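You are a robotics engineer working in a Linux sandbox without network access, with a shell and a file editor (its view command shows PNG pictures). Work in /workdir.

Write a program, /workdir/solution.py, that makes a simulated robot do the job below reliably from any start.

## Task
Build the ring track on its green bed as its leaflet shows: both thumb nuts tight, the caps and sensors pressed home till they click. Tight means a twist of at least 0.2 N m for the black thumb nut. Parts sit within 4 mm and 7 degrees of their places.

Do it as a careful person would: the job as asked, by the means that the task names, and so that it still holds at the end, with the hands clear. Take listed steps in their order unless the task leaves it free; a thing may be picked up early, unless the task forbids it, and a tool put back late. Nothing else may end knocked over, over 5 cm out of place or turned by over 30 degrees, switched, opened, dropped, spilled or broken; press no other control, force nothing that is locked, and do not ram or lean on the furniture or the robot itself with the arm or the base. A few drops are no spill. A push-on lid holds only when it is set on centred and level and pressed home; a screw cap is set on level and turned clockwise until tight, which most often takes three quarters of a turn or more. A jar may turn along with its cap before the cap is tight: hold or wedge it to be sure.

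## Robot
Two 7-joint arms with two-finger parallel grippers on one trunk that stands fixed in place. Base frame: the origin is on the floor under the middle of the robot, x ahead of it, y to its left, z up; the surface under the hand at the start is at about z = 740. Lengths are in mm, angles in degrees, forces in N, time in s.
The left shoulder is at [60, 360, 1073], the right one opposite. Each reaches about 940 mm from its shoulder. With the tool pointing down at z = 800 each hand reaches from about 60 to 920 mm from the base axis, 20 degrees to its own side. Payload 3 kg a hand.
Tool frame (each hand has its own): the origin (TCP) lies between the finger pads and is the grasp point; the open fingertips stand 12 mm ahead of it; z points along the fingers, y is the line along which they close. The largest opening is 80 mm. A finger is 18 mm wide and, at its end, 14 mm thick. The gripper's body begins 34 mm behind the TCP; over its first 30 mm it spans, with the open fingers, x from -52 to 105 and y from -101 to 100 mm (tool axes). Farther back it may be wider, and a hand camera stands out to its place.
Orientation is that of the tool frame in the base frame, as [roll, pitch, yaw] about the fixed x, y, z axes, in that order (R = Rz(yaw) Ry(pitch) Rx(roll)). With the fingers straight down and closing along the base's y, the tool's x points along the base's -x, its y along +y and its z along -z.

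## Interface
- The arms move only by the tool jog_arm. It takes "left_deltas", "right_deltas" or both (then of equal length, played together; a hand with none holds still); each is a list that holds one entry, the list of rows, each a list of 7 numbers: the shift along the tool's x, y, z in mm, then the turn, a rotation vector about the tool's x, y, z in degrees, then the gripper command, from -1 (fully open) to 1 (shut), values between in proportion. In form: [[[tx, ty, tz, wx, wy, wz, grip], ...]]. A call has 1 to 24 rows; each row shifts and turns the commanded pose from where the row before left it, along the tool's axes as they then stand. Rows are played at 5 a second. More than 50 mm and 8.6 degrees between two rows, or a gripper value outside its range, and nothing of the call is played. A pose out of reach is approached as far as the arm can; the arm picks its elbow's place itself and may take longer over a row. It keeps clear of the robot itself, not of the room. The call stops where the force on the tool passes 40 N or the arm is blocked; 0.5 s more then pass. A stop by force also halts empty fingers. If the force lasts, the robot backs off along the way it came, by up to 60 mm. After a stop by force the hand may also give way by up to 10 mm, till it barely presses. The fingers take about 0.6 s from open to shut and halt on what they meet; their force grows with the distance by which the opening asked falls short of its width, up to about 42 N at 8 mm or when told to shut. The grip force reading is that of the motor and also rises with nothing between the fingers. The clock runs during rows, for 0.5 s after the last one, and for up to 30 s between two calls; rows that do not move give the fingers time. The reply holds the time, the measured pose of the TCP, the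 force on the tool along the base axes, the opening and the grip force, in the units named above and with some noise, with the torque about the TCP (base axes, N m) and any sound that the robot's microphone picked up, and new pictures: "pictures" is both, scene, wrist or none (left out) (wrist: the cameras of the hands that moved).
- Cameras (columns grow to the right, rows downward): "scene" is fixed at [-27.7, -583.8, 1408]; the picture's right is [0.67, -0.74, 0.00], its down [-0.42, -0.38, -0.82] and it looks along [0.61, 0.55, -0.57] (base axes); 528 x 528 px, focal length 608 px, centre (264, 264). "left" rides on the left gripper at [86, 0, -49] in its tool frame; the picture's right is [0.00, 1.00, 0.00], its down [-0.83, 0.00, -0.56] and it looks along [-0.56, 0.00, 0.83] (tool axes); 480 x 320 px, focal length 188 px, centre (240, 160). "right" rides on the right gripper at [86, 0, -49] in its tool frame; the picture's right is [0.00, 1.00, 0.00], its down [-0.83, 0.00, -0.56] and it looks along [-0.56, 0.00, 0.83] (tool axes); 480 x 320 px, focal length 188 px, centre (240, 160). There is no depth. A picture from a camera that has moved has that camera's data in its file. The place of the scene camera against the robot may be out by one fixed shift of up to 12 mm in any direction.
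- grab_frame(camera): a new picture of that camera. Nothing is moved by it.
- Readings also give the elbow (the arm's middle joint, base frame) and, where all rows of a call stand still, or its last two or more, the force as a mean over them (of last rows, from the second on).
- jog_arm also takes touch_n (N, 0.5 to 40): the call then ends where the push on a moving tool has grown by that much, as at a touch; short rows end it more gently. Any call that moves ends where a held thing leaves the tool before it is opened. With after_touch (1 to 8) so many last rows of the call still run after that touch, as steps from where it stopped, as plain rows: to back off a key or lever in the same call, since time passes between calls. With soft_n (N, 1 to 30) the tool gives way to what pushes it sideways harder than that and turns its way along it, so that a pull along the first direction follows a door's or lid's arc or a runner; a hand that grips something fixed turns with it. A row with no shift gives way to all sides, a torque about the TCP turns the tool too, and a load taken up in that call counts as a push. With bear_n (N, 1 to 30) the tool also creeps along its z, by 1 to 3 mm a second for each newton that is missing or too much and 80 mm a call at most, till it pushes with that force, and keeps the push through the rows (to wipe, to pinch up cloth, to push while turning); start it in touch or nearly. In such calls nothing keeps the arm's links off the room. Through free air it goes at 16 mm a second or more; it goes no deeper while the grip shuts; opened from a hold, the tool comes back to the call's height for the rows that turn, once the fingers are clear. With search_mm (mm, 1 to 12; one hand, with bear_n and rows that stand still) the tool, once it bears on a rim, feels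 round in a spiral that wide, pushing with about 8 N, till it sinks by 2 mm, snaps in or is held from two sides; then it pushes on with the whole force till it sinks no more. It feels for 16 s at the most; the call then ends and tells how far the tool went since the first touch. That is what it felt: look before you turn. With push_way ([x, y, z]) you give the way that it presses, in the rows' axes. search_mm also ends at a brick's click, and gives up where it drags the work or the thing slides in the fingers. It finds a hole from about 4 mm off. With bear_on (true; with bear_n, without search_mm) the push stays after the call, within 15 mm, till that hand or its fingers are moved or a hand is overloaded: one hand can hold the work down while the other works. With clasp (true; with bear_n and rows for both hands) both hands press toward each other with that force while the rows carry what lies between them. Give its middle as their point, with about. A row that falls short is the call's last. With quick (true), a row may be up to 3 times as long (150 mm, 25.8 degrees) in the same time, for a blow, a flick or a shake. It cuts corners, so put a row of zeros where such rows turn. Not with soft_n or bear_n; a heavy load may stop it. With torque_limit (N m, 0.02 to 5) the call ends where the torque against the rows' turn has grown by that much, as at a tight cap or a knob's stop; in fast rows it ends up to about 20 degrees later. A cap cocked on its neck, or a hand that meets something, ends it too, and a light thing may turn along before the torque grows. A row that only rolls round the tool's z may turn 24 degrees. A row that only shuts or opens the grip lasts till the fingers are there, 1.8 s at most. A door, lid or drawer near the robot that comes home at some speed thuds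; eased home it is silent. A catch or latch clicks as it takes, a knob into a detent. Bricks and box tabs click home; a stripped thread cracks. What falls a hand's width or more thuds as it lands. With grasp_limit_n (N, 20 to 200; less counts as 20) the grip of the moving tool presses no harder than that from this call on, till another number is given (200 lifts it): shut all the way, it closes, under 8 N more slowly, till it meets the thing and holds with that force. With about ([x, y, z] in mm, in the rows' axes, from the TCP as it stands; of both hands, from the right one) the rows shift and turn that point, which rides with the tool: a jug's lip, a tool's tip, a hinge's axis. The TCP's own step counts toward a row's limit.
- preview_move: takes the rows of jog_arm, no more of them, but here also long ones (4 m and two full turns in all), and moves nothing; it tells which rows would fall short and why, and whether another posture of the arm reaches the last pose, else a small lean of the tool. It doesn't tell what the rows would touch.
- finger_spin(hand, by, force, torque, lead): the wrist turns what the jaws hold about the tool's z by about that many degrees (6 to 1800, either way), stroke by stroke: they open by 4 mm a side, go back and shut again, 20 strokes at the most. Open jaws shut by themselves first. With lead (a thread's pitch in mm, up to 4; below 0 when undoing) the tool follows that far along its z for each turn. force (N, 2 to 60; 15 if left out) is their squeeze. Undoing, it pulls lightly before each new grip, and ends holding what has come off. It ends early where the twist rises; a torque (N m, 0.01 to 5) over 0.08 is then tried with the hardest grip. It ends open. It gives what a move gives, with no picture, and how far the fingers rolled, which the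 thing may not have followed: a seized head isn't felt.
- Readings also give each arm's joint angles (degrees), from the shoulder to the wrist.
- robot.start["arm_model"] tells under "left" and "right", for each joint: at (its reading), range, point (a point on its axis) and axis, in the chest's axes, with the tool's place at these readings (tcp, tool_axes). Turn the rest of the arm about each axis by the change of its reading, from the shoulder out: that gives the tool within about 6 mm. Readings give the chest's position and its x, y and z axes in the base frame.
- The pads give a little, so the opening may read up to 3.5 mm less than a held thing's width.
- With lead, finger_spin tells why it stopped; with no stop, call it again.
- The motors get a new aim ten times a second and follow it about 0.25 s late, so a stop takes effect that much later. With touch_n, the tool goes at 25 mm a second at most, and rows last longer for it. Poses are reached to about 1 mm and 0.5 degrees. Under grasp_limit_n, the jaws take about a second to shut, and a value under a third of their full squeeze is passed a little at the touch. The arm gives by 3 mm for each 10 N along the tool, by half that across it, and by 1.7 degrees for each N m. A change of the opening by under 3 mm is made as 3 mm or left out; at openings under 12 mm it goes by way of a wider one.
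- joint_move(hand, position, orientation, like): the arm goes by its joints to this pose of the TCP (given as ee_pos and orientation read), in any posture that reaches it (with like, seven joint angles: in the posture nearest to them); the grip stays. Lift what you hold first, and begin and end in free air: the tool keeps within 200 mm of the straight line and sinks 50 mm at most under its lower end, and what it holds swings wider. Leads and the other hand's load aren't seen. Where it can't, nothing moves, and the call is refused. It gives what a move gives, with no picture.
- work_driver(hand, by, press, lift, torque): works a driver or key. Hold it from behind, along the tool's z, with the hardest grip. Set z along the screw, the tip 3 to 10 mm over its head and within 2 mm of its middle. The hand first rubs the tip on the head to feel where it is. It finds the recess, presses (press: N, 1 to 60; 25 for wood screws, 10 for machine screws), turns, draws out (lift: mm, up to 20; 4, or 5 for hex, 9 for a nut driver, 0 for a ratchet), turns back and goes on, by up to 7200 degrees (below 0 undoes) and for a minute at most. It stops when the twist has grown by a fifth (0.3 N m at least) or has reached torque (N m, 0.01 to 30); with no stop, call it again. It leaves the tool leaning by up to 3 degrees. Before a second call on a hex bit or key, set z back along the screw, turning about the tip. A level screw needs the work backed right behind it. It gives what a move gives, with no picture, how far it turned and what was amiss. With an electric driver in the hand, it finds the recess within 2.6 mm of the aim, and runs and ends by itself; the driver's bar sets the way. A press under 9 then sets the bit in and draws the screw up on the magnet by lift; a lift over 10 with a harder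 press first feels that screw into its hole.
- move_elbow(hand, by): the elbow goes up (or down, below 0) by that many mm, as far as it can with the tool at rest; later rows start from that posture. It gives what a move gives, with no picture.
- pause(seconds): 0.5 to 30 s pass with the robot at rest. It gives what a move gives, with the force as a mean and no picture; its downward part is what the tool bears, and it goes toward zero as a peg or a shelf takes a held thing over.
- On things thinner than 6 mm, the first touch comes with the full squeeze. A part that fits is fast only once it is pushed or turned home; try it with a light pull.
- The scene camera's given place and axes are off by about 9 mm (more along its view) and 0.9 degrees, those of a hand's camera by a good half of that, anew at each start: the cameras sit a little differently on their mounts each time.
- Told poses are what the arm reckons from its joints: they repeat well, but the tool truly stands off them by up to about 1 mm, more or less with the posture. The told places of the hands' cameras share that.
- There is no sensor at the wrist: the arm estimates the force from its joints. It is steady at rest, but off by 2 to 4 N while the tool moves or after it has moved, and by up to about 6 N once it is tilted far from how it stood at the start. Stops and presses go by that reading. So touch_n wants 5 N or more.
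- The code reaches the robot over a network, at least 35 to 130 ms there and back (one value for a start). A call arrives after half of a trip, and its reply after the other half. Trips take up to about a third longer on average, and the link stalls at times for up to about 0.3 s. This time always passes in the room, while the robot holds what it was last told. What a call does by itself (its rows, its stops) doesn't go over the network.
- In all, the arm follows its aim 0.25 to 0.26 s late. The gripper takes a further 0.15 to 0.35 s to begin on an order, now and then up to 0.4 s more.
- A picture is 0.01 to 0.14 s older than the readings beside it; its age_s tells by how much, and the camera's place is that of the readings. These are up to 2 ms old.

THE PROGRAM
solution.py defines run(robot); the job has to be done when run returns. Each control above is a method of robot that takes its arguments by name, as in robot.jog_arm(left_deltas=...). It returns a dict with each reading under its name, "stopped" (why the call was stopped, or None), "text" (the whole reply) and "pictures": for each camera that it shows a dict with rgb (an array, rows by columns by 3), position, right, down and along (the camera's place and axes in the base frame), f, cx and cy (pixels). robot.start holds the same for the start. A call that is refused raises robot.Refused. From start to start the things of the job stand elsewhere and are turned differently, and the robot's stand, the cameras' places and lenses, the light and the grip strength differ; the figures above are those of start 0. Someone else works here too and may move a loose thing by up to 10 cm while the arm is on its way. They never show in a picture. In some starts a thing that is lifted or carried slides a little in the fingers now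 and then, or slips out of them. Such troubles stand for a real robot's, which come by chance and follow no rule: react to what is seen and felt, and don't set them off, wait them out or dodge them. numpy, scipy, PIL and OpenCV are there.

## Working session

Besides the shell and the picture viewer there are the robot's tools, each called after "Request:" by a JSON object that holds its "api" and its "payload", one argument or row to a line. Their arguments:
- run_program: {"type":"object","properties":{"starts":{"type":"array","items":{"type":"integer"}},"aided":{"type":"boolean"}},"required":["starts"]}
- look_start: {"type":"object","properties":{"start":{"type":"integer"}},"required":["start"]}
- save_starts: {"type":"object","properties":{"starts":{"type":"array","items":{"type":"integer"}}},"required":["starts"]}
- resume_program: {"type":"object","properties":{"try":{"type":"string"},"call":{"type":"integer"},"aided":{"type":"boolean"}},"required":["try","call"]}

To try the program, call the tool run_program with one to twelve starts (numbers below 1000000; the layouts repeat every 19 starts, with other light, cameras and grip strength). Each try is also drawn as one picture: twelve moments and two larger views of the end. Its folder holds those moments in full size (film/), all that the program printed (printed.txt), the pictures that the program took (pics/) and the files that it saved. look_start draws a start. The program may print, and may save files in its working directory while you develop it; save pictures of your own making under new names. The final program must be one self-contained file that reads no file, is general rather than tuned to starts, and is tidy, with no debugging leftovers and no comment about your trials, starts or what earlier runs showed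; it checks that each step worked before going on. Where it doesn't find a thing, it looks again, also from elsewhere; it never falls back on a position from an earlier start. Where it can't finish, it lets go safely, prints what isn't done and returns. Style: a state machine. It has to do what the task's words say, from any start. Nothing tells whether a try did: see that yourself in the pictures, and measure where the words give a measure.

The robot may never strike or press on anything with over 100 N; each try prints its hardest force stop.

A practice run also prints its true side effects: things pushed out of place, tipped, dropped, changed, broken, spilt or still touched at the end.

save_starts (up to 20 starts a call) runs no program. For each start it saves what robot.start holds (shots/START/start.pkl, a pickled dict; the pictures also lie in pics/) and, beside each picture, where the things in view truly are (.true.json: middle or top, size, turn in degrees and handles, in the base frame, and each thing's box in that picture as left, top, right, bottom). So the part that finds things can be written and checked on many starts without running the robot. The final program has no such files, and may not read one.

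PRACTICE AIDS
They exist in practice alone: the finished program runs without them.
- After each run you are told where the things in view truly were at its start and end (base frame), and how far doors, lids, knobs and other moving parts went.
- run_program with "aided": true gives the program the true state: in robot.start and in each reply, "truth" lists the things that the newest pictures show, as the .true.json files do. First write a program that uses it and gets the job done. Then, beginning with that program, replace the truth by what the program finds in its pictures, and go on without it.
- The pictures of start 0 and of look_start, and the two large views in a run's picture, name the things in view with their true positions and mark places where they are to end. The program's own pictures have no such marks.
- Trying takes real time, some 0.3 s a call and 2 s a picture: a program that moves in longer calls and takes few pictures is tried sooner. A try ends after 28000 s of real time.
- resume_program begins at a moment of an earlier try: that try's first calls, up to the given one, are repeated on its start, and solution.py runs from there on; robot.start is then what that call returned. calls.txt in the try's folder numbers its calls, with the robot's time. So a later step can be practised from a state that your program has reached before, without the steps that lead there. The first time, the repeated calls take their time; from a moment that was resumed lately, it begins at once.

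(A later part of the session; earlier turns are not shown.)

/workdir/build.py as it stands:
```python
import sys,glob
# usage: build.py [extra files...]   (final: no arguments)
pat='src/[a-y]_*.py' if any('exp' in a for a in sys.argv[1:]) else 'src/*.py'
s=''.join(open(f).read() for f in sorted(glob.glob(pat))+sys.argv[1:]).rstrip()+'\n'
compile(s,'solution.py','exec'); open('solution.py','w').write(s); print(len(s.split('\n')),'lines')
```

```bash
cd /workdir && cat src/g_steps.py src/h_world.py src/i_planner.py; cat bd; cat dev/off.py
```

```text
# ----------------------------------------------------------------------------------------------
# The leaflet's steps
# ----------------------------------------------------------------------------------------------

@dataclass(eq=False)
class Step:
    """A part's place on the bed, what it sits on, how far and from which way it goes on, and how
    far the hand may lean as it does."""
    name: str
    place: np.ndarray
    base: str
    travel: float
    way: np.ndarray
    lean: float
    done: bool = False

    @property
    def kind(self):
        return KINDS[self.name.split()[-1]]

    @property
    def snaps(self):
        return self.kind.name in ("cap", "sensor")

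    @property
    def push(self):
        """The way to press it home: on the track's ends, slanted in so that the track doesn't tip."""
        return unit(np.array([(8 - self.place[0, 3]) / 170 * (self.base == "rail"), 0, -1]))

    @property
    def threaded(self):
        return self.kind.name == "nut"

    @property
    def goals(self):
        return Goals([self.place @ twin for twin in self.kind.twins], self.way, self.lean)


def leaflet_steps():
    return [Step("coil", shift(0, 0, 19.5), "bed", 59, UP, 35),
            Step("left spring", shift(-59.8, 0, 23.4) @ turn(y=SLANT), "bed", 24, SLANT_UP, 70),
            Step("right spring", shift(46.2, 0, 23.4) @ turn(y=SLANT), "bed", 24, SLANT_UP, 70),
            Step("left weight", shift(-94, 0, 19.5), "bed", 27, UP, 35),
            Step("right weight", shift(94, 0, 19.5), "bed", 27, UP, 35),
            Step("left cap", shift(-94, 0, 39), "bed", 8, UP, 15),
            Step("right cap", shift(94, 0, 39), "bed", 8, UP, 15),
            Step("carrier", shift(7.5, 0, 75.4), "bed", 16, SLANT_UP, 35),
            Step("chute", shift(10, 0, 102.8), "carrier", 28, UP, 35),
            Step("rail", shift(0.5, 0, 112.6), "chute", 18, UP, 35),
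            Step("left nut", shift(-28, 10, 121.6), "rail", 9, UP, 3),
            Step("right nut", shift(44, 10, 121.6), "rail", 9, UP, 3),
            Step("stop", shift(107.8, 0, 112.8), "chute", 12, UP, 35),
            Step("left sensor", shift(-77.7, -8, 113.8), "rail", 8, UP, 65),
            Step("right sensor", shift(79.3, -8, 113.8), "rail", 8, UP, 65)]


# ----------------------------------------------------------------------------------------------
# What is known of the bench
# ----------------------------------------------------------------------------------------------

LEVELS = (0, 10, 20, 32, 46, 60, 103, 113, 122)


class World:
    """The things that stand fast, the loose parts, and the clutter that belongs to no step."""

    def __init__(self, bed):
        self.bed, self.table = bed, bed[2, 3]
        self.fast = [Thing(KINDS["bed"], bed), Thing(KINDS["surrounds"], bed)]
        self.loose, self.clutter = [], []

    def things(self, *without):
        return [thing for thing in self.fast + self.loose if thing not in without]

    def named(self, name):
        return next((thing for thing in self.fast if thing.kind.name == name), None)

    def stock(self, kind):
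        return [thing for thing in self.loose if thing.kind is kind]

    def obstacles(self, *without, more=()):
        return Obstacles(self.things(*without) + self.clutter + list(more), self.table)

    def grid(self, height=0.0):
        return Grid(self.bed @ shift(z=height), BENCH_LOW, BENCH_HIGH, 3)

    def spread_of(self, thing):
        """How far a loose thing's pose may be out."""
        kind = thing.kind
        if kind.name == "spring" and thing.pose[2, 2] > 0.9:
            return IN_SLOT
        level = min(kind.tilt_between(way_up, thing.pose) for way_up in kind.ways_up) < 2
        return ON_LEVEL if level and thing.corners[:, 2].min() < self.table + 2 else ASKEW

    def find_fixtures(self, views):
        """Find the leaflet and the rack; tell whether both are there."""
        finder, rack = Finder(views, self.fast), KINDS["rack"]
        racks = [finder.settle(rack, spot, rack.ways_up) for spot in finder.spots(rack, self.grid())]
        leaflet = find_leaflet(views, self.bed)
        if leaflet is None or not racks or racks[0][0] < 0.3:
            return False
        self.fast += [Thing(KINDS["leaflet"], leaflet), Thing(rack, racks[0][1])]
        return True

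    def moved(self, views):
        """The loose things whose places these pictures show empty."""
        return [thing for thing in self.loose if Finder(views, self.things(thing)).misses(thing)]

    def find_at(self, views, kind, places, count, enough):
        """Look for parts at these poses, till there are that many of the kind."""
        for place in places:
            others = [thing for thing in self.things() if thing.kind is kind]
            if len(self.stock(kind)) < count and all(gap(place, other.pose)[0] > 15 for other in others):
                sure, pose = Finder(views, self.things()).follow(kind, place, NEAR_SEAT)
                if sure > enough and gap(pose, place)[0] < 8:
                    self.loose.append(Thing(kind, pose))

    def find_parts(self, views, needed, strayed, enough):
        """Look for parts till there are as many of each kind as needed says."""
        slots = [self.named("rack").pose @ slot for slot in RACK_SLOTS]
        self.find_at(views, KINDS["spring"], slots, needed["spring"], 0.33)
        grids = [self.grid(height) for height in (LEVELS if strayed else LEVELS[:1])]
        for names in (("carrier", "chute", "rail", "coil", "spring"),
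                      ("weight", "cap", "nut", "stop", "sensor")):
            kinds = [KINDS[name] for name in names if len(self.stock(KINDS[name])) < needed[name]]
            if any(kind.paint == "dark" for kind in kinds):
                kinds.append(KINDS["roller"])
            for thing in Finder(views, self.things()).find(kinds, grids, strayed, enough):
                if len(self.stock(thing.kind)) < needed[thing.kind.name]:
                    self.loose.append(thing)

    def find_clutter(self, views):
        """Take whatever else covers the table in these pictures for something to keep clear of."""
        grid = self.grid()
        points = grid.points(0)
        looks = sum(read((view.open & ~view.cover(bodies_of(self.things()), 4)).astype(np.float32),
                         view.project(points)) * (norm(points - view.pose[:3, 3], axis=-1) < 340)
                    for view in views)
        tape = ndimage.binary_opening(grid.shows(views, "tape"), np.ones((14, 1)))
        bare = grid.shows(views, "table") | ndimage.binary_dilation(tape, np.ones((41, 3)))
        covered = ndimage.binary_opening((looks > 1.5) & ~bare, np.ones((3, 3)))
        seen = points[looks > 1.5]
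        self.clutter = [thing for thing in self.clutter
                        if not (norm(seen[:, :2] - thing.middle[:2], axis=1) < 30).any()]
        labels, count = ndimage.label(covered)
        for index in range(1, count + 1):
            (x, y), size, yaw = cv2.minAreaRect(points[labels == index][:, :2].astype(np.float32))
            shape = Shape([block(size[0] + 8, size[1] + 8, 0, 22)])
            self.clutter.append(Thing(fixture("clutter", shape), shift(x, y, self.table) @ turn(z=yaw)))

    def free_spots(self, thing):
        """Places before the bed, in its frame, with room to lay a thing down; the best first."""
        room = 30 if thing.kind.long else thing.kind.shape.radius
        others = [solid.moved(inv(self.bed) @ pose)
                  for solid, pose in bodies_of(self.things(thing) + self.clutter)]
        points = Grid(np.eye(4), (-250, -180), (340, 20), 10).points(10).reshape(-1, 3)
        free = np.min([solid.distance(points) for solid in others], 0) - room
        here = carry(inv(self.bed), thing.middle)
        worth = np.minimum(free, 70) - 0.05 * norm(points - here, axis=1) - 0.03 * np.abs(points[:, 0])
        worth -= 0.5 * np.maximum(400 - carry(self.bed, points)[:, 0], 0)
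        spots = []
        for index in np.argsort(-worth):
            if free[index] > 10 and all(norm(points[index] - other) > 70 for other in spots):
                spots.append(points[index])
        return [shift(x, y) for x, y, _ in spots[:8]]

    def rests(self, thing, spot, way_up):
        """The turned spots, in the bed's frame, on which a thing fits when it lies that way up."""
        obstacles, kind = self.obstacles(thing), thing.kind
        level = sum((way_up @ twin @ inv(way_up))[2, 2] > 0.999 for twin in kind.twins)
        for yaw in range(0, 360 // level, 30):
            pose = kind.lying(spot @ turn(z=yaw), way_up)
            if ((carry(pose, kind.shape.corners)[:, :2] > BENCH_LOW).all()
                    and obstacles.clearance(kind.shape.bodies, self.bed @ pose) >= 10):
                yield spot @ turn(z=yaw)


# ----------------------------------------------------------------------------------------------
# Deciding what to move next
# ----------------------------------------------------------------------------------------------

# A part that is let go tipped by this much drops onto its face.
TIPS = [UPRIGHT, turn(y=15), turn(y=-15), turn(x=15), turn(x=-15)]


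class Planner:
    def __init__(self, world, arms, steps):
        self.world, self.arms, self.steps = world, arms, steps
        self.vetted = set()

    def obstacles_at(self, step, *without):
        """What will be in the way by the time of a step."""
        earlier = [other for other in self.steps[:self.steps.index(step)] if not other.done]
        used = [thing for other in earlier if other.kind is not step.kind
                for thing in self.world.stock(other.kind)]
        built = [Thing(other.kind, self.world.bed @ other.place) for other in earlier]
        return self.world.obstacles(*without, *used, more=built)

    def steps_for(self, thing):
        return [step for step in self.steps if step.kind is thing.kind and not step.done]

    def parts_for(self, step):
        """The parts that may serve for a step: one that has come to lie on the work goes first."""
        stock = self.world.stock(step.kind)
        work = [thing for thing in self.world.fast if thing.kind.pinches or thing.kind.name == "bed"]
        return [thing for thing in stock if propped(thing, work, 2)] or stock

    def place(self, step):
        """A plan to bring a part straight to the step's place, or None."""
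        pickers = (Picker(thing, self.arms, self.world.obstacles(thing)) for thing in self.parts_for(step))
        return cheapest_plan(picker.plan(step.goals, exact=True) for picker in pickers)

    def goals_on(self, thing, spot, way_up, outlook=True):
        """The ways to lay a thing down there. With outlook, each costs what its next move will."""
        kind, poses, costs = thing.kind, [], []
        for rest in self.world.rests(thing, spot, way_up):
            cost = self.cost_from(thing, rest, way_up) if outlook else 0
            for tip, twin in itertools.product(TIPS, kind.twins):
                poses.append(kind.lying(rest, tip @ way_up) @ twin)
                costs.append(cost + 10 * (tip is not UPRIGHT))
        return Goals(poses, UP, 48, np.array(costs))

    def cost_from(self, thing, rest, way_up):
        kind, step = thing.kind, self.steps_for(thing)[0]
        laid = Thing(kind, self.world.bed @ kind.lying(rest, way_up))
        picker = Picker(laid, self.arms, self.obstacles_at(step, thing))
        plan = picker.plan(step.goals, exact=True)
        if not plan and way_up is not kind.ways_up[0]:
            plan = picker.plan(self.goals_on(thing, rest, kind.ways_up[0], outlook=False))
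        return plan.cost / 2 if plan else math.inf

    def shift(self, thing):
        """A plan to lay a thing on a free spot, as near to its usual way up as can be, or None."""
        for rough in (False, True):
            picker = Picker(thing, self.arms, self.world.obstacles(thing), rough)
            if not picker.first():
                continue
            for way_up, spot in itertools.product(thing.kind.ways_up, self.world.free_spots(thing)):
                plan = (picker.plan(self.goals_on(thing, spot, way_up, outlook=False))
                        and picker.plan(self.goals_on(thing, spot, way_up)))
                if plan:
                    return plan
        return None

    def lay_down(self, plan):
        """The plan for a part in the hand, changed so that it goes to a free spot; or None."""
        thing, obstacles = plan.thing, self.world.obstacles(plan.thing)
        plans = (replace(plan, cost=0).aimed(self.goals_on(thing, spot, way_up, outlook=False), obstacles)
                 for way_up, spot in itertools.product(thing.kind.ways_up, self.world.free_spots(thing)))
        return next(filter(None, plans), None)

    def free(self, thing, waiting=()):
        """A plan to shift a thing, or else a neighbour that keeps the hand from it; or None."""
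        plan = self.shift(thing)
        if plan or len(waiting) > 1:
            return plan
        bare = self.world.obstacles(*(set(self.world.loose) - set(waiting)))
        wish = Picker(thing, self.arms, bare).first() or Picker(thing, self.arms, bare, rough=True).first()
        return wish and self.clear(wish.pick, wish.opening, (*waiting, thing))

    def clear(self, tool, opening, waiting):
        """A plan to take a loose thing out of the way of a hand with that pose, or None."""
        near = [(Obstacles([thing], -math.inf).crowding(tool, opening), thing)
                for thing in self.world.loose if thing not in waiting]
        near.sort(key=by_first, reverse=True)
        return next(filter(None, (self.free(thing, waiting) for cost, thing in near if cost > 1)), None)

    def will_be_walled_in(self, thing):
        if np.greater(np.abs(carry(inv(self.world.bed), thing.middle)[:2]), (230, 180)).any():
            return False
        now = Picker(thing, self.arms, self.world.obstacles(*self.world.loose))
        later = Picker(thing, self.arms, self.obstacles_at(self.steps_for(thing)[-1], *self.world.loose))
        return not later.first(8) and (now.first(8) or not later.first(14))

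    def make_room(self, step):
        """A plan to move a part that would be hard to take by the time it is needed, or None."""
        for thing in self.world.loose:
            if thing.kind is not step.kind and thing not in self.vetted:
                plan = self.will_be_walled_in(thing) and self.free(thing)
                if plan:
                    return plan
                self.vetted.add(thing)
        return None

    def prepare(self, step):
        """A plan that brings the step nearer when its part can't go straight to its place."""
        stock, bare = self.parts_for(step), self.world.obstacles(*self.world.loose)
        for thing in stock:
            wish = Picker(thing, self.arms, bare).plan(step.goals, exact=True)
            plan = wish and (self.clear(wish.place(), wish.opening, [thing])
                             or self.clear(wish.pick, wish.opening, [thing])) or self.free(thing)
            if plan:
                return plan
        handy = Thing(step.kind, self.world.bed @ step.kind.lying(shift(y=-130), step.kind.ways_up[0]))
        wish = Picker(handy, self.arms, bare).plan(step.goals, exact=True)
        return wish and self.clear(wish.place(), wish.opening, stock)


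#!/bin/bash
# dev build: ./bd [resume=RUN:CALL] [until=left_nut] [drop=0.3] [kinds=nut,cap]
cd /workdir; python build.py dev/hook.py
python - "$@" <<'PY'
import sys
c={}
for a in sys.argv[1:]:
    k,v=a.split('=')
    c[k]={'resume':lambda v:'/workdir/runs/%s/state%s.pkl'%tuple(v.split(':')),'drop':float,'nopress':int,'tilt':int,'kinds':lambda v:v.split(','),'until':lambda v:v.replace('_',' ')}[k](v)
open('solution.py','a').write(f'_CFG.update({c})\n')
PY
import os; os.environ['OMP_NUM_THREADS']='1'; os.environ['OPENBLAS_NUM_THREADS']='1'
import glob,pickle,sys,time,json
for f in sorted(glob.glob('/workdir/src/[a-y]_*.py')): exec(compile(open(f).read(),f,'exec'))
sys.path.insert(0,'/workdir'); os.chdir('/workdir')
from tr import truth
np.set_printoptions(suppress=True,linewidth=170,precision=2)
MOUNT=np.eye(4); MOUNT[:3,:3]=Rotation.from_euler('xyz',[-34.2,0,90],degrees=True).as_matrix(); MOUNT[:3,3]=[86,0,-49]
def loadview(f,cam):
    p=pickle.load(open(f,'rb')); T=np.eye(4); T[:3,:3]=p['tR']; T[:3,3]=p['tp']; v=View(p,cam,T,p['w']); v.name=f.split('/')[-1][:-4]; v.truth=p.get('truth'); return v
def true_bed(s):
    sp=max([t for t in truth(s%19) if t['name']=='leaf spring'],key=lambda t:t['centre'][0]); return shift(sp['centre'][0]+22,sp['centre'][1]+180,740)@turn(z=-90)
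def draw(v,items,sc=3,crop=True,gamma=.75,pad=8,label=None):
    im=(255*(v.rgb[:,:,::-1]/255.)**gamma).astype(np.uint8); im=cv2.resize(im,None,fx=sc,fy=sc,interpolation=cv2.INTER_CUBIC); U=[np.zeros((0,2))]
    for shape,T in items:
        i,u,n,w=v.edge_points(shape,inv(v.pose)@T); U.append(u)
        for q in (u+.5)*sc-.5: cv2.circle(im,tuple((q*16).astype(int)),8,(255,0,255),-1,cv2.LINE_AA,4)
    U=np.vstack(U)
    if crop and len(U):
        a=(np.maximum(U.min(0)-pad,0)*sc).astype(int); b=((U.max(0)+pad)*sc).astype(int); im=im[a[1]:b[1],a[0]:b[0]]
    im=np.ascontiguousarray(im[::-1,::-1]); cv2.putText(im,v.name if label is None else label,(3,12),0,.45,(0,0,255),1)
    return im
def sheet(name,ims,W=1700):
    rows=[];cur=[]
    for im in ims:
        if cur and sum(c.shape[1] for c in cur)+im.shape[1]>W: rows.append(cur);cur=[]
        cur.append(im[:,:W])
    rows.append(cur); out=[]
    W=max(sum(c.shape[1] for c in r) for r in rows)
    for r in rows:
        h=max(c.shape[0] for c in r); r=np.hstack([cv2.copyMakeBorder(c,0,h-c.shape[0],0,0,0) for c in r]); out.append(cv2.copyMakeBorder(r,0,0,0,W-r.shape[1],0))
    cv2.imwrite(f'/workdir/v/{name}.png',np.vstack(out))
NAMES={'balance weight':'WEIGHT','black thumb nut':'NUT','cover rail':'RAIL','end stop':'STOP','magnet coil':'COIL','ring chute':'CHUTE','track carrier':'CARRIER','weight cap':'CAP','leaf spring':'SPRING','ring sensor':'SENSOR'}
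def load006(s,pats=('s?_*','k?0')):
    cal=pickle.load(open('/workdir/dev/cal006.pkl','rb')); cams={k:Camera(cal[s,k][0],cal[s,k][2]) for k in 'lr'}
    fs=[f for p in pats for f in glob.glob(f'/workdir/runs/006_start{s}/{p}.pkl')]
    V=[loadview(f,cams[f.split('/')[-1][1]]) for f in sorted(fs)]
    return V,cal[s,'r'][1]
def rv(run,n):
    f=glob.glob(f'/workdir/runs/*{run}/v{n}.pkl'); f=sorted(f)[-1]; p=pickle.load(open(f,'rb')); return loadview(f,Camera(p['mount'],p['tone']))
def six(T): return np.r_[T[:3,3],turn_of(T)]
class _R: pass
def load_state(run,call=None):
    fs=sorted(glob.glob(f'/workdir/runs/{run}/state*.pkl'),key=lambda f:int(re.findall(r'\d+',f)[-1]))
    f=[f for f in fs if call is None or int(re.findall(r'\d+',f)[-1])<=call][-1]; st=pickle.load(open(f,'rb'))
    r=_R(); r.start=pickle.load(open('shots/0/start.pkl','rb')); arms=[Arm(r,'left'),Arm(r,'right')]; w=World(st['bed']); steps=leaflet_steps()
    w.fast=[Thing(KINDS[k],T) for k,T in st['fast']]; w.loose=[Thing(KINDS[k],T) for k,T in st['loose']]
    w.clutter=[Thing(fixture('clutter',Shape([block(s[0],s[1],0,22)])),T) for s,T in st['clutter']]
    for i,a in enumerate(arms): a.bed=st['beds'][i]; a.camera=Camera(*st['cams'][i]); a.aim=st['aims'][i]; a.parked=st['parked'][i]
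    for s,d in zip(steps,st['done']): s.done=d
    return w,arms,steps,Planner(w,arms,steps)
```

```bash
cd /workdir && python build.py && python dev/lint.py; wc -l solution.py; cat dev/hook.py; cat dev/brief.py
```

```text
2076 lines
lines>110: []
2075 solution.py


# ---- dev hook
import pickle as _pk, time as _time, os as _os
np.set_printoptions(suppress=True,linewidth=200,precision=1)
_LOG=open('log.txt','w'); _J=open('joints.txt','w'); _N=[0]; _CALLS=[0]
def log(*a): print(*a,file=_LOG,flush=True)
def six(T): return np.r_[T[:3,3],turn_of(T)]
def _extra(r): return [l.replace('the force on the tool changed by as much as was asked','TOUCH').split('; the commanded pose')[0] for l in r['text'].split('\n') if l and not l.startswith(('left_','right_','chest','t:','left joints','right joints','picture','pics/')) and '.png' not in l]
class _Spy:
    def __init__(s,r): s._r=r
    def __getattr__(s,n):
        f=getattr(s._r,n)
        if n in('start','Refused'): return f
        def g(**k):
            _CALLS[0]+=1; r=f(**k); side=k.get('hand') or ('left' if 'left_deltas' in k else 'right')
            if side+'_ee_pos' in r:
                _J.write(' '.join(map(str,[_CALLS[0],int(side=='left'),*r[side+'_ee_pos'],*r[side+'_orientation'],*r[side+'_joint angles']]))+'\n'); _J.flush()
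                log(f"   #{_CALLS[0]} {n[:3]} {side[0]} t{r['t']:.0f}",np.array(r[side+'_ee_pos']),'F',np.array(r[side+'_ft_force']),'w',r[side+'_grip_width'],*[f'{a}={b}' for a,b in k.items() if a not in(side+'_deltas','pictures','push_way','hand')],*_extra(r))
            elif 'fall short' in r['text']: log(f'   #{_CALLS[0]}',n,r['text'][:200])
            return r
        return g
_look=Arm.look
def _look2(self):
    v=_look(self); _N[0]+=1; v.name=str(_N[0]); v.truth=self.reply.get('truth'); log('   view',v.name)
    _pk.dump(dict(self.reply['pictures'][self.side],tp=v.tool[:3,3],tR=v.tool[:3,:3],w=v.width,side=self.side,mount=self.camera.mount,tone=self.camera.table_tone,truth=self.reply.get('truth')),open(f'v{_N[0]}.pkl','wb'))
    return v
Arm.look=_look2
_run=run
def run(robot):
    for c in('left','right'):
        if c not in robot.start['pictures']: robot.start['pictures'][c]=robot.grab_frame(camera=c)['pictures'][c]
    try: _run(_Spy(robot))
    except BaseException:
        import traceback; log(traceback.format_exc()); raise
if 'Builder' in globals():
    import builtins as _b
    def print(*a,**k):
        if 'file' in k: return _b.print(*a,**k)
        log('PRINT',*a)
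        if 'is in place' not in a[0]: _b.print(*[str(x)[:110] for x in a])
    def _wrap(cls,name,after):
        f=getattr(cls,name)
        def g(self,*a,**k):
            t=_time.process_time(); r=f(self,*a,**k); after(self,r,_time.process_time()-t,*a); return r
        setattr(cls,name,g)
    _REC=[]
    def _rec(views,kind,pose):
        _REC.extend((v.name,kind.name,pose) for v in views); _pk.dump(_REC,open('rec.pkl','wb'))
    _NM={'weight':'balance weight','nut':'black thumb nut','rail':'cover rail','stop':'end stop','coil':'magnet coil','chute':'ring chute','carrier':'track carrier','cap':'weight cap','spring':'leaf spring','sensor':'ring sensor'}
    def _tr(v,k,held):
        m=carry(v.tool@held,k.shape.middle); t=min([t for t in v.truth or [] if t['name']==_NM[k.name]],key=lambda t:norm(t['centre']-m),default=None)
        if not t: return ''
        c=carry(inv(v.tool),t['centre']); return f"true {c.round()} tilt {t.get('tilt')} err {(carry(held,k.shape.middle)-c).round()}"
    def _dump(b):
        w=b.world; L=lambda ts:[(t.kind.name,t.pose) for t in ts]
        _pk.dump(dict(bed=w.bed,beds=[a.bed for a in b.arms],cams=[(a.camera.mount,a.camera.table_tone) for a in b.arms],aims=[a.aim for a in b.arms],parked=[a.parked for a in b.arms],arm=b.arms.index(b.arm),fast=L(w.fast),loose=L(w.loose),clutter=[(np.ptp(t.kind.shape.corners,axis=0),t.pose) for t in w.clutter],done=[s.done for s in b.steps],lost=b.lost_at),open(f'state{_CALLS[0]}.pkl','wb'))
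    def _state(n):
        f=getattr(Builder,n)
        def g(self):
            log('STATE',n,self.step and self.step.name,'call',_CALLS[0])
            if n in('choose','search'): _dump(self)
            t=_time.process_time(); r=f(self); t=_time.process_time()-t
            w=self.world; uv=lambda t:carry(inv(w.bed),t.middle).round()
            if n=='choose' and self.step and self.plan and r is not State.SEARCH: p=self.plan; log('plan',p.thing.kind.name,uv(p.thing),'final' if self.final_move else f'ASIDE to {p.goal[:2,3]}',p.arm.side,f'cost {p.cost:.1f} leans {norm(lean_of(p.pick)):.0f} {norm(lean_of(p.place())):.0f}',p.grip[:3,3],'' if r is State.APPROACH else 'UNREACHABLE',f'{t:.0f}s')
            if n in('survey','search'): log('found',*[f'{t.kind.name}{uv(t)}'+(f' tilt{angle_between(t.pose[:3,2],UP):.0f}' if n=='search' else '') for t in w.loose[-(15 if n=='survey' else 1):]],'missing',self.missing,'clutter',*[uv(t)[:2] for t in w.clutter if uv(t)[0]<390],f'{t:.0f}s')
            return r
        setattr(Builder,n,g)
    for _s in State:
        if _s.value: _state(_s.value)
    _wrap(Finder,'in_hand',lambda s,r,t,k,h,*a:(log(f'inhand {r[0]:.2f}',six(r[1]@inv(h)),_tr(s.views[0],k,r[1])),_rec(s.views,k,s.views[0].tool@r[1])))
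    _wrap(Finder,'follow',lambda s,r,t,k,p,*a:(log(f'follow {k.name} {r[0]:.2f}',six(inv(p)@r[1])),_rec(s.views[-1:],k,r[1])))
    _wrap(Finder,'refine',lambda s,r,t,v,k,p,sp=None,*a:sp not in(None,ON_LEVEL,IN_SLOT,NEAR_SEAT,ASKEW) and (log(f'{"base" if sp==IN_PLACE else "refine"} {k.name} {r[0]:.2f}',six(inv(p)@r[1])),_rec(v[:1],k,r[1])))
    def _aim(s,r,t,v): log('seat',r[:3,3],'shift',r[:3,3]-s.plan.place()[:3,3])
    _wrap(Builder,'aim_at_base',_aim)
    _CFG=dict(resume=None,drop=0,kinds=None)
    _init=Builder.__init__
    def _init2(self,robot):
        if not _CFG['resume']: return _init(self,robot)
        st=_pk.load(open(_CFG['resume'],'rb')); _init(self,robot); w=self.world=World(st['bed']); self.planner=Planner(w,self.arms,self.steps)
        w.fast=[Thing(KINDS[k],T) for k,T in st['fast']]; w.loose=[Thing(KINDS[k],T) for k,T in st['loose']]
        for t,f in zip(w.loose,st.get('strayed',[])): t.strayed=f
        w.clutter=[Thing(fixture('clutter',Shape([block(s[0],s[1],0,22)])),T) for s,T in st['clutter']]
        for i,a in enumerate(self.arms): a.bed=st['beds'][i]; a.camera=Camera(*st['cams'][i]); a.aim=st['aims'][i]; a.parked=st['parked'][i]; a.opening=a.width
        self.arm=self.arms[st['arm']]; self.lost_at=st['lost']
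        for s,d in zip(self.steps,st['done']): s.done=d
        self.find_bed=lambda: State.SEARCH if self.lost_at else State.CHOOSE
        _CALLS[0]=int(re.search(r'state(\d+)',_CFG['resume'])[1])+2
    _ch=Builder.choose
    Builder.choose=lambda self: State.END if _CFG.get('until') and next(s for s in self.steps if s.name==_CFG['until']).done else _ch(self)
    Builder.__init__=_init2
    _travel=Builder.travel; _DROPPED=set()
    def _travel2(self,arm,goal):
        if arm.holding and self.final_move and self.step not in _DROPPED:
            _DROPPED.add(self.step); rng=np.random.default_rng(int(abs(goal[0,3]*1000)))
            if rng.random()<_CFG['drop'] and (not _CFG['kinds'] or self.step.kind.name in _CFG['kinds']):
                c=self.world.obstacles(self.plan.thing).route(arm,arm.aim,goal,self.plan.loaded_hand); P=arm.path([arm.aim]+c); P=P[:int(rng.choice([0,0,0,2,3,4,5]))]
                for i in range(0,len(P),24): arm.jog(P[i:i+24])
                log('INJECT drop',self.step.name,carry(inv(arm.bed),arm.aim[:3,3]).round()); arm.open(arm.width+8); arm.open(0); raise Blocked('injected drop')
        return _travel(self,arm,goal)
    Builder.travel=_travel2
    _bear=Arm.bear
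    def _bear2(self,*a,**k):
        r=_bear(self,*a,**k)
        if _CFG.get('tilt'):
            T=self.robot._r.grab_frame(camera=self.side).get('truth') or []; _CALLS[0]+=1
            log('   TILT',[(t['name'][-6:],t['centre'],t.get('tilt')) for t in T if t['name'] in('cover rail','ring sensor') and t['centre'][2]>800])
        return r
    Arm.bear=_bear2
    _ph=Builder.press_home
    Builder.press_home=lambda s: None if _CFG.get('nopress') and s.tries[s.step,f'fit the {s.step.name}']<2 else _ph(s)
# compact story of each try in a run: only what's unusual
import sys,re,glob,numpy as np
sq=lambda s:re.sub(r'\[ +','[',re.sub(r' +',' ',s)).replace('. ',' ').replace('.]',']')
for d in sorted(glob.glob(f'/workdir/runs/{sys.argv[1]}*')):
    out=[];st='';last='';spins=[];seen={}
    for l in open(d+'/log.txt'):
        l=l.strip()
        if l.startswith('STATE'):
            st=l[6:]; k=st.rsplit(' call',1)[0]; seen[k]=seen.get(k,0)+1
            if st.startswith(('press','loosen')) or (st.startswith(('insert','calib','survey')) and seen[k]>1): out.append(st)
            if st.startswith('search') and not last.startswith(('set_down','recover')): out.append(f'{last.split()[0]}->{st}')
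            last=st
        elif l.startswith('plan') and ('ASIDE' in l or 'UNREACH' in l): out.append(sq(l[5:].split(' leans')[0])+(' UNREACH' if 'UNREACH' in l else ''))
        elif l.startswith('found') and not st.startswith('survey'): out.append(sq(l.split(' clutter')[0]).replace(' missing []',''))
        elif l.startswith('found') and 'missing []' not in l: out.append('survey '+l[l.index('missing'):].split(' clutter')[0])
        elif l.startswith('INJECT'): out.append(sq(l))
        elif l.startswith('PRINT') and 'in place' not in l and 'is built' not in l and 'injected' not in l: out.append(('SLIP' if 'left the tool' in l else l[6:100])+' @'+st)
        elif ' fin ' in l: spins.append(re.search(r'rolled: (-?\d+)',l)[1]+('!' if 'stopped' in l else ''))
    J=np.loadtxt(d+'/joints.txt')
    print(d.split('/')[-1],' | '.join(out),'| spins',*spins,'\n')
```

Request:
{"api": "run_program", "payload": {
  "starts": [149,150]
}}

```text
start 149: the program ran to its end; ended at 1062 s after 433 calls; force stops 0; side effects: none; picture: runs/031_start149/film.png
truly, at the start (base frame, mm): leaf spring middle [524.0, -136.0, 780.0], turned -90.0 degrees; leaf spring middle [572.0, -140.0, 780.0], turned -90.0 degrees; magnet coil middle [612.0, -225.0, 760.0], turned 172.0 degrees; balance weight middle [805.0, -279.0, 749.0], turned 119.0 degrees; balance weight middle [420.0, 9.0, 749.0], turned 7.0 degrees; track carrier middle [440.0, 160.0, 768.0], turned 107.0 degrees; ring chute middle [569.0, 294.0, 750.0], turned 0.0 degrees; cover rail middle [611.0, 360.0, 744.0], turned 4.0 degrees; end stop middle [748.0, -244.0, 747.0], turned 9.0 degrees; weight cap middle [492.0, 14.0, 746.0], turned 36.0 degrees; weight cap middle [764.0, -195.0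, 746.0], turned 97.0 degrees; black thumb nut middle [553.0, -279.0, 749.0], turned 114.0 degrees; black thumb nut middle [512.0, 67.0, 749.0], turned 164.0 degrees; ring sensor middle [716.0, -115.0, 748.0], turned 62.0 degrees; ring sensor middle [400.0, -279.0, 748.0], turned -107.0 degrees; roller cap middle [529.0, -367.0, 746.0], turned -90.0 degrees
truly, at the end (base frame, mm): leaf spring middle [594.0, -13.0, 797.0], turned -90.0 degrees; leaf spring middle [594.0, 93.0, 797.0], turned -90.0 degrees; magnet coil middle [594.0, 40.0, 780.0], turned -90.0 degrees; balance weight middle [594.0, -54.0, 769.0], turned -167.0 degrees; balance weight middle [594.0, 134.0, 769.0], turned 36.0 degrees; track carrier middle [594.0, 32.0, 843.0], turned -90.0 degrees; ring chute middle [594.0, 29.0, 854.0], turned -90.0 degrees; cover rail middle [594.0, 39.0, 858.0], turned -90.0 degrees; end stop middle [593.0, -68.0, 860.0], turned 90.0 degrees; weight cap middle [594.0, 134.0, 786.0], turned 62.0 degrees; weight cap middle [594.0, -54.0, 786.0], turned 131.0 degrees; black thumb nut middle [604.0, 68.0, 871.0], turned 121.0 degrees; black thumb nut middle [604.0, -4.0, 871.0], turned -175.0 degrees; ring sensor middle [586.0, -40.0, 871.0], turned -87.0 degrees; ring sensor middle [587.0, 117.0, 871.0], turned 166.0 degrees; ring track leaflet middle [847.0, 57.0, 873.0], turned -90.0 degrees
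The coil is in place.
The left spring is in place.
The right spring is in place.
The left weight is in place.
The right weight is in place.
The left cap is in place.
The right cap is in place.
The carrier is in place.
The chute is in place.
The rail is in place.
The left nut is in place.
The right nut is in place.
The stop is in place.
The left sensor is in place.
The right sensor is in place.
The ring track is built.

start 150: the program ran to its end; ended at 941 s after 404 calls; force stops 0; side effects: none; picture: runs/031_start150/film.png
truly, at the start (base frame, mm): leaf spring middle [574.0, -186.0, 780.0], turned -90.0 degrees; leaf spring middle [622.0, -190.0, 780.0], turned -90.0 degrees; magnet coil middle [488.0, -20.0, 760.0], turned -137.0 degrees; balance weight middle [746.0, -59.0, 749.0], turned 112.0 degrees; balance weight middle [754.0, -179.0, 749.0], turned 0.0 degrees; track carrier middle [635.0, 152.0, 768.0], turned -15.0 degrees; ring chute middle [665.0, 237.0, 750.0], turned -4.0 degrees; cover rail middle [634.0, 311.0, 744.0], turned 2.0 degrees; end stop middle [782.0, -422.0, 747.0], turned -86.0 degrees; weight cap middle [470.0, -236.0, 746.0], turned 146.0 degrees; weight cap middle [527.0, -156.0, 746.0], turned 164.0 degrees; black thumb nut middle [751.0, 70.0, 749.0], turned 161.0 degrees; black thumb nut middle [513.0, -290.0, 749.0], turned -144.0 degrees; ring sensor middle [606.0, -327.0, 748.0], turned 115.0 degrees; ring sensor middle [629.0, -288.0, 748.0], turned -117.0 degrees; bending roller middle [509.0, -427.0, 747.0], turned -90.0 degrees
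truly, at the end (base frame, mm): leaf spring middle [644.0, -63.0, 797.0], turned -90.0 degrees; leaf spring middle [644.0, 43.0, 797.0], turned -90.0 degrees; magnet coil middle [644.0, -10.0, 780.0], turned -90.0 degrees; balance weight middle [644.0, 84.0, 769.0], turned 142.0 degrees; balance weight middle [644.0, -104.0, 769.0], turned 107.0 degrees; track carrier middle [644.0, -18.0, 843.0], turned -89.0 degrees; ring chute middle [644.0, -20.0, 854.0], turned -89.0 degrees; cover rail middle [644.0, -11.0, 858.0], turned -90.0 degrees; end stop middle [645.0, -117.0, 861.0], turned 91.0 degrees; weight cap middle [644.0, -104.0, 786.0], turned -155.0 degrees; weight cap middle [644.0, 84.0, 786.0], turned 134.0 degrees; black thumb nut middle [654.0, -54.0, 871.0], turned 179.0 degrees; black thumb nut middle [653.0, 18.0, 871.0], turned -132.0 degrees; ring sensor middle [636.0, -89.0, 871.0], turned -75.0 degrees; ring sensor middle [635.0, 68.0, 871.0], turned 151.0 degrees; ring track leaflet middle [906.0, -10.0, 873.0], turned -90.0 degrees
The coil is in place.
The left spring is in place.
The right spring is in place.
The left weight is in place.
The right weight is in place.
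The left cap is in place.
The right cap is in place.
The carrier is in place.
The chute is in place.
The rail is in place.
The left nut is in place.
The right nut is in place.
The stop is in place.
The left sensor is in place.
The right sensor is in place.
The ring track is built.
```

```bash
cd /workdir && python dev/brief.py 030 && ls runs/030_start145 | tr '\n' ' ' | cut -c1-600; cat dev/where.py; cat sub.py
```

```text
030_start145 INJECT drop left spring [181 -22 100] | found spring[179 -22 40] tilt2 | INJECT drop right spring [175 -70 100] | found spring[177 -70 40] tilt0 | insert right spring call 161 | spins 

030_start146 stop [90 71 7] ASIDE to [320 -180] right cost 4.1 | found stop[319 -179 7] tilt0 | INJECT drop left spring [175 -69 100] | found spring[179 -70 40] tilt2 | INJECT drop right spring [96 -5 124] | found spring[108 79 1] tilt90 | spring [108 79 1] ASIDE to [120.6 -163 ] right cost 18.1 | found spring[149 -179 1] tilt90 | weight [65 -110 9] ASIDE to [70 -120] right cost 5.9 | found weight[70 -118 9] tilt0 | weight [70 -118 9] ASIDE to [70 -120] right cost 5.9 | found weight[70 -119 9] tilt0 | weight [70 -119 9] ASIDE to [70 -120] right cost 5.9 | found weight[70 -119 9] tilt0 | weight [70 -119 9] ASIDE to [70 -120] right cost 5.9 | found weight[69 -118 9] tilt0 | weight [69 -118 9] ASIDE to [70 -120] right cost 5.9 | found weight[70 -119 9] tilt0 | weight [70 -119 9] ASIDE to [70 -120] right cost 5.9 | found weight[70 -119 9] tilt0 | weight [70 -119 9] ASIDE to [70 -120] right cost 5.9 | found weight[70 -119 9] tilt0 | weight [70 -119 9] ASIDE to [70 -120] right cost 5.9 | found weight[70 -120 9] tilt0 | weight [70 -120 9] ASIDE to [70 -120] right cost 5.9 | found weight[70 -119 9] tilt0 | weight [70 -119 9] ASIDE to [70 -120] right cost 5.9 | found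 weight[70 -119 9] tilt0 | weight [70 -119 9] ASIDE to [70 -120] right cost 5.9 | found weight[70 -120 9] tilt0 | weight [70 -120 9] ASIDE to [70 -120] right cost 5.9 | found weight[70 -119 9] tilt0 | weight [70 -119 9] ASIDE to [70 -120] right cost 5.9 | found weight[70 -119 9] tilt0 | weight [70 -119 9] ASIDE to [70 -120] right cost 5.9 | found weight[70 -119 9] tilt0 | weight [70 -119 9] ASIDE to [70 -120] right cost 5.9 | found weight[70 -119 9] tilt0 | weight [70 -119 9] ASIDE to [70 -120] right cost 5.9 | found weight[70 -119 9] tilt0 | weight [70 -119 9] ASIDE to [70 -120] right cost 5.9 | found weight[70 -119 9] tilt0 | weight [70 -119 9] ASIDE to [70 -120] right cost 5.9 | found weight[70 -119 9] tilt0 | weight [70 -119 9] ASIDE to [70 -120] right cost 5.9 | found weight[70 -119 9] tilt0 | weight [70 -119 9] ASIDE to [70 -120] right cost 5.9 | found weight[70 -119 9] tilt0 | weight [70 -119 9] ASIDE to [70 -120] right cost 5.9 | found weight[71 -120 9] tilt0 | weight [71 -120 9] ASIDE to [70 -120] right cost 5.9 | found weight[70 -119 9] tilt0 | weight [70 -119 9] ASIDE to [70 -120] right cost 5.9 | found weight[70 -119 9] tilt0 | weight [70 -119 9] ASIDE to [70 -120] right cost 5.9 | found weight[70 -120 9] tilt0 | weight [70 -120 9] ASIDE to [70 -120] right cost 5.9 | found weight[70 -119 9] tilt0 | weight [70 -119 9] ASIDE to [70 -120] right cost 5.9 | found weight[70 -119 9] tilt0 | weight [70 -119 9] ASIDE to [70 -120] right cost 5.9 | found weight[70 -119 9] tilt0 | weight [70 -119 9] ASIDE to [70 -120] right cost 5.9 | found weight[69 -119 9] tilt0 | weight [69 -119 9] ASIDE to [70 -120] right cost 5.9 | Giving up: too many tries to take a part @grasp right spring call 809 | Not done: right spring, left weight, right weight, left cap, right cap, carrier,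 chute, rail,  @finish right spring call 809 | spins 

030_start147 cap [-19 76 6] ASIDE to [70 -180] left cost 23.4 | approach->search coil call 58 | found cap[57 104 6] tilt0 | sensor [-135 95 8] ASIDE to [84.3 -188.2] left cost 15.9 | found sensor[69 -182 8] tilt90 | sensor [88 141 8] ASIDE to [194.3 -151.8] right cost 24.4 | found sensor[182 -161 8] tilt90 | INJECT drop left spring [182 -23 100] | found spring[178 -25 40] tilt2 | approach->search left spring call 164 | found spring[178 -22 40] tilt2 | INJECT drop right spring [95 -17 126] | found spring[89 77 1] tilt90 | spring [89 77 1] ASIDE to [30.6 -83 ] right cost 31.3 | grasp->search right spring call 225 | found spring[89 77 1] tilt90 | spring [89 77 1] ASIDE to [30.6 -83 ] right cost 31.2 | grasp->search right spring call 242 | found spring[89 77 1] tilt90 | spring [89 77 1] ASIDE to [30.6 -83 ] right cost 31.2 | grasp->search right spring call 259 | found spring[89 77 1] tilt90 | spring [89 77 1] ASIDE to [30.6 -83 ] right cost 31.3 | grasp->search right spring call 276 | found spring[89 77 1] tilt90 | spring [89 77 1] ASIDE to [30.6 -83 ] right cost 31.3 | grasp->search right spring call 293 | found spring[89 77 1] tilt90 | spring [89 77 1] ASIDE to [30.6 -83 ] right cost 31.2 | grasp->search right spring call 310 | found spring[90 77 1] tilt90 | spring [90 77 1] ASIDE to [30.6 -83 ] right cost 31.3 | grasp->search right spring call 327 | found spring[89 77 1] tilt90 | spring [89 77 1] ASIDE to [30.6 -83 ] right cost 31.2 | grasp->search right spring call 344 | found spring[90 77 1] tilt90 | spring [90 77 1] ASIDE to [30.6 -83 ] right cost 31.3 | spring [90 77 1] ASIDE to [30.6 -83 ] right cost 26.6 | grasp->search right spring call 370 | found spring[86 77 1] tilt90 | spring [86 77 1] ASIDE to [30.6 -83 ]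 right cost 29.6 | spring [87 76 1] ASIDE to [30.6 -83 ] right cost 24.1 | grasp->search right spring call 395 | found spring[74 75 1] tilt90 | spring [74 75 1] ASIDE to [30.6 -83 ] right cost 35.3 | grasp->search right spring call 411 | found spring[74 75 1] tilt90 | spring [74 75 1] ASIDE to [30.6 -83 ] right cost 34.5 | grasp->search right spring call 428 | found spring[74 75 1] tilt90 | spring [74 75 1] ASIDE to [30.6 -83 ] right cost 34.8 | grasp->search right spring call 445 | found spring[74 75 1] tilt90 | spring [74 75 1] ASIDE to [30.6 -83 ] right cost 35.0 | grasp->search right spring call 462 | found spring[74 75 1] tilt90 | spring [74 75 1] ASIDE to [30.6 -83 ] right cost 34.9 | grasp->search right spring call 479 | found spring[74 75 1] tilt90 | spring [74 75 1] ASIDE to [30.6 -83 ] right cost 34.8 | grasp->search right spring call 496 | found spring[74 75 1] tilt90 | spring [74 75 1] ASIDE to [30.6 -83 ] right cost 34.6 | grasp->search right spring call 513 | found spring[74 75 1] tilt90 | spring [74 75 1] ASIDE to [30.6 -83 ] right cost 34.9 | grasp->search right spring call 530 | found spring[74 75 1] tilt90 | spring [74 75 1] ASIDE to [30.6 -83 ] right cost 34.8 | grasp->search right spring call 547 | found spring[74 75 1] tilt90 | spring [74 75 1] ASIDE to [30.6 -83 ] right cost 35.6 | grasp->search right spring call 564 | found spring[74 74 1] tilt90 | spring [74 74 1] ASIDE to [30.6 -83 ] right cost 35.8 | grasp->search right spring call 581 | found spring[74 75 1] tilt90 | spring [74 75 1] ASIDE to [30.6 -83 ] right cost 34.6 | grasp->search right spring call 598 | found spring[358 -6 4] tilt91 | spring [358 -6 4] ASIDE to [30.6 -83 ] right cost 26.7 | approach->search right spring call 610 | found spring[76 74 1] tilt90 | spring [76 74 1] ASIDE to [30.6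 -83 ] right cost 42.5 | grasp->search right spring call 626 | found spring[74 75 1] tilt90 | spring [74 75 1] ASIDE to [30.6 -83 ] right cost 34.7 | grasp->search right spring call 643 | found spring[74 75 1] tilt90 | spring [74 75 1] ASIDE to [30.6 -83 ] right cost 35.2 | grasp->search right spring call 660 | found spring[74 75 1] tilt90 | spring [74 75 1] ASIDE to [30.6 -83 ] right cost 35.1 | grasp->search right spring call 677 | found spring[74 74 1] tilt90 | spring [74 74 1] ASIDE to [30.6 -83 ] right cost 35.1 | grasp->search right spring call 696 | found spring[81 76 1] tilt90 | spring [81 76 1] ASIDE to [30.6 -83 ] right cost 31.5 | grasp->search right spring call 713 | found spring[81 76 1] tilt90 | spring [81 76 1] ASIDE to [30.6 -83 ] right cost 31.6 | grasp->search right spring call 732 | Giving up: too many tries to find a part again @search right spring call 732 | Not done: right spring, left weight, right weight, left cap, right cap, carrier, chute, rail,  @finish right spring call 732 | spins 

030_start148 INJECT drop left spring [181 -23 150] | found spring[179 -27 40] tilt2 | approach->search left spring call 100 | found spring[180 -27 40] tilt3 | approach->search left spring call 111 | found spring[179 -27 40] tilt2 | grasp->search left spring call 128 | found spring[354 -154 19] tilt93 | approach->search left spring call 139 | found spring[180 -72 40] tilt1 | approach->search left spring call 150 | found spring[184 -72 40] tilt0 | grasp->search left spring call 165 | found spring[185 -72 40] tilt1 | grasp->search left spring call 180 | found spring[184 -72 40] tilt1 | approach->search left spring call 191 | found spring[185 -72 40] tilt0 | approach->search left spring call 202 | found spring[184 -72 40] tilt1 | grasp->search left spring call 217 | found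 spring[181 -72 40] tilt6 | insert left spring call 245 | insert left spring call 255 | insert left spring call 257 | choose->search right spring call 267 | found spring[182 -67 40] tilt1 | approach->search right spring call 278 | found spring[178 -67 40] tilt2 | approach->search right spring call 289 | found spring[179 -71 40] tilt1 | grasp->search right spring call 306 | found spring[179 -72 40] tilt0 | approach->search right spring call 317 | found spring[179 -72 40] tilt1 | approach->search right spring call 328 | found spring[170 -39 34] tilt94 | choose->search right spring call 334 | found spring[170 -40 35] tilt84 | Giving up: too many tries to find a way to take the right spring @choose right spring call 340 | Not done: right spring, left weight, right weight, left cap, right cap, carrier, chute, rail,  @finish right spring call 340 | spins 

calls.txt film film.png joints.txt log.txt pics printed.txt rec.pkl solution.py state117.pkl state133.pkl state139.pkl state49.pkl state73.pkl state89.pkl state95.pkl v1.pkl v10.pkl v11.pkl v12.pkl v13.pkl v14.pkl v15.pkl v16.pkl v17.pkl v18.pkl v19.pkl v2.pkl v20.pkl v21.pkl v22.pkl v23.pkl v24.pkl v25.pkl v26.pkl v27.pkl v28.pkl v29.pkl v3.pkl v30.pkl v31.pkl v32.pkl v33.pkl v34.pkl v35.pkl v36.pkl v37.pkl v38.pkl v39.pkl v4.pkl v40.pkl v41.pkl v42.pkl v43.pkl v44.pkl v45.pkl v46.pkl v47.pkl v48.pkl v49.pkl v5.pkl v50.pkl v51.pkl v52.pkl v53.pkl v54.pkl v55.pkl v56.pkl v57.pkl v58.pkl v59.pk
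# where.py RUN kind : changes in true place of things of that kind over the views
import pickle,glob,re,sys,numpy as np
run,name=sys.argv[1:3]; last=set()
st=pickle.load(open(sorted(glob.glob(f'/workdir/runs/{run}/state*.pkl'))[0],'rb')); B=np.linalg.inv(st['bed'])
for n in range(int(sys.argv[3]) if len(sys.argv)>3 else 1,2000):
    try: p=pickle.load(open(f'/workdir/runs/{run}/v{n}.pkl','rb'))
    except FileNotFoundError: break
    for t in p['truth'] or []:
        if name in t['name']:
            c=(B@np.r_[t['centre'],1])[:3]
            if not any(np.linalg.norm(c-np.array(o))<3 for o in last): print('v',n,c.round(),'tilt',t.get('tilt'),end='; '); last.add(tuple(c))
print()
def sub(f,a,b,n=1):
    f=f if '/' in f else __import__('glob').glob(f'/workdir/src/{f}_*.py')[0]
    s=open(f).read(); assert a in s,(f,a); open(f,'w').write(s.replace(a,b) if n==0 else s.replace(a,b,n))
def between(f,a,b,new):
    f=f if '/' in f else __import__('glob').glob(f'/workdir/src/{f}_*.py')[0]
    s=open(f).read(); i=s.index(a); j=s.index(b,i+1) if b else len(s); open(f,'w').write(s[:i]+new+s[j:])
```

```bash
cd /workdir && grep -n "STATE grasp right spring" runs/030_start147/log.txt | head -3; awk '/STATE choose right spring call 20[0-9]/,/STATE search right spring call 225/' runs/030_start147/log.txt | cut -c1-220 | head -50; echo; awk '/INJECT drop right spring/,/weight \[/' runs/030_start146/log.txt | cut -c1-200 | sed -n '20,75p'
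```

```text
357:STATE grasp right spring call 199
402:STATE grasp right spring call 223
433:STATE grasp right spring call 240

follow spring -0.24 [-6.3 -2.9  0.   0.   0.6 -0.1]
follow spring 0.02 [-4.1 -2.8  0.1 -0.3 -1.4 -0.9]
found spring[108.  79.   1.] tilt90 missing [] clutter 3s
STATE choose right spring call 163
   #164 jog l t257 [ 299.7  428.9 1029.1] F [ 1.8  0.5 -0.1] w 79.8
plan spring [108.  79.   1.] ASIDE to [ 120.6 -163. ] right cost 18.1 leans 0 0 [12.  0. 10.]  1s
STATE approach right spring call 166
   #167 jog r t261 [739.8  -2.5 827.5] F [ 1.6 -0.2 -1.3] w 43.7
   #168 jog r t262 [740.4  -2.5 828. ] F [ 1.6  0.2 -0.9] w 43.7
   #169 jog r t262 [740.3  -2.5 827.9] F [ 1.5  0.  -0.9] w 43.7
   view 58
follow spring 0.77 [ 0.1  1.3 -0.7  0.4  0.  -0. ]
   #170 jog r t264 [742.2  -2.6 784. ] F [ 1.3 -1.1  0.6] w 43.7
   #171 jog r t265 [742.2  -2.3 783.8] F [ 1.4 -1.2  0.5] w 43.7
   view 59
follow spring 0.78 [ 0.2  0.  -0.1 -0.   0.   0. ]
STATE grasp right spring call 171
   #172 jog r t270 [742.7  -3.3 752.9] F [ 1.9 -2.   0.2] w 43.7 touch_n=6 stopped in row 21 (right hand): TOUCH
   #173 jog r t272 [742.7  -3.3 752.8] F [ 2.  -2.2  0.2] w 28.9
STATE lift right spring call 173
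   #174 jog r t273 [742.8  -3.3 787.3] F [-0.6 -1.5 -0.3] w 28.9
STATE carry right spring call 174
   #175 jog r t274 [742.7  -3.2 787.3] F [-0.6 -1.5 -0.4] w 28.9
   view 60
inhand 0.74 [-0.  -0.1  0.5  0.   1.6 -0.2] true [23.  1. 11.] tilt 90 err [ 1. -1.  1.]
   #176 jog r t277 [476.6 -39.7 784.7] F [-0.3 -1.   3.1] w 28.9
STATE set_down right spring call 176
   #177 jog r t278 [476.7 -39.7 784.7] F [-0.5 -0.8  2.8] w 28.9
   view 61
inhand 0.72 [-0.2  0.1 -0.5  0.  -1.  -0. ] true [24.  0. 11.] tilt 88 err [ 0. -0.  1.]
   #178 jog r t282 [476.9 -39.5 752.8] F [ 0.2 -1.4  1. ] w 28.9 touch_n=6 stopped in row 15 (right hand): TOUCH
   #179 jog r t283 [476.9 -39.6 752.8] F [ 0.8 -1.1  1. ] w 38.0
   #180 jog r t284 [477.1 -39.2 792. ] F [-1.1 -1.   0.1] w 38.0
STATE search right spring call 180
   #181 jog r t287 [444.7  -0.2 920.9] F [ 0.9 -1.   0.1] w 79.6
   #182 jog r t288 [444.8  -0.2 920.7] F [ 0.6 -1.3 -0.1] w 79.6
   view 62
   #183 jog r t289 [ 443.9 -119.4  920.7] F [-0.2 -0.1  0.3] w 79.6
   #184 jog r t290 [ 444.  -119.6  920.6] F [-0.2  0.   0.5] w 79.6
   view 63
   #185 jog r t291 [534.  -59.8 920.9] F [-1.4 -1.3  0.2] w 79.6
   #186 jog r t292 [534.1 -59.8 921.2] F [-1.4 -1.   0.2] w 79.6
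   view 64
follow spring -0.14 [-4.2 -4.1 -0.9 -0.1  0.1  0.1]
follow spring 0.11 [-1.3 -3.4  0.  -0.1 -1.   0.7]
follow spring 0.10 [-2.6 -4.2  0.1  0.  -4.8  0.4]
found spring[ 149. -179.    1.] tilt90 missing [] clutter 3s
STATE choose right spring call 186
plan weight [  65. -110.    9.] ASIDE to [  70. -120.] right cost 5.9 leans 0 0 [ 0.  -0.   4.5]  2s
```

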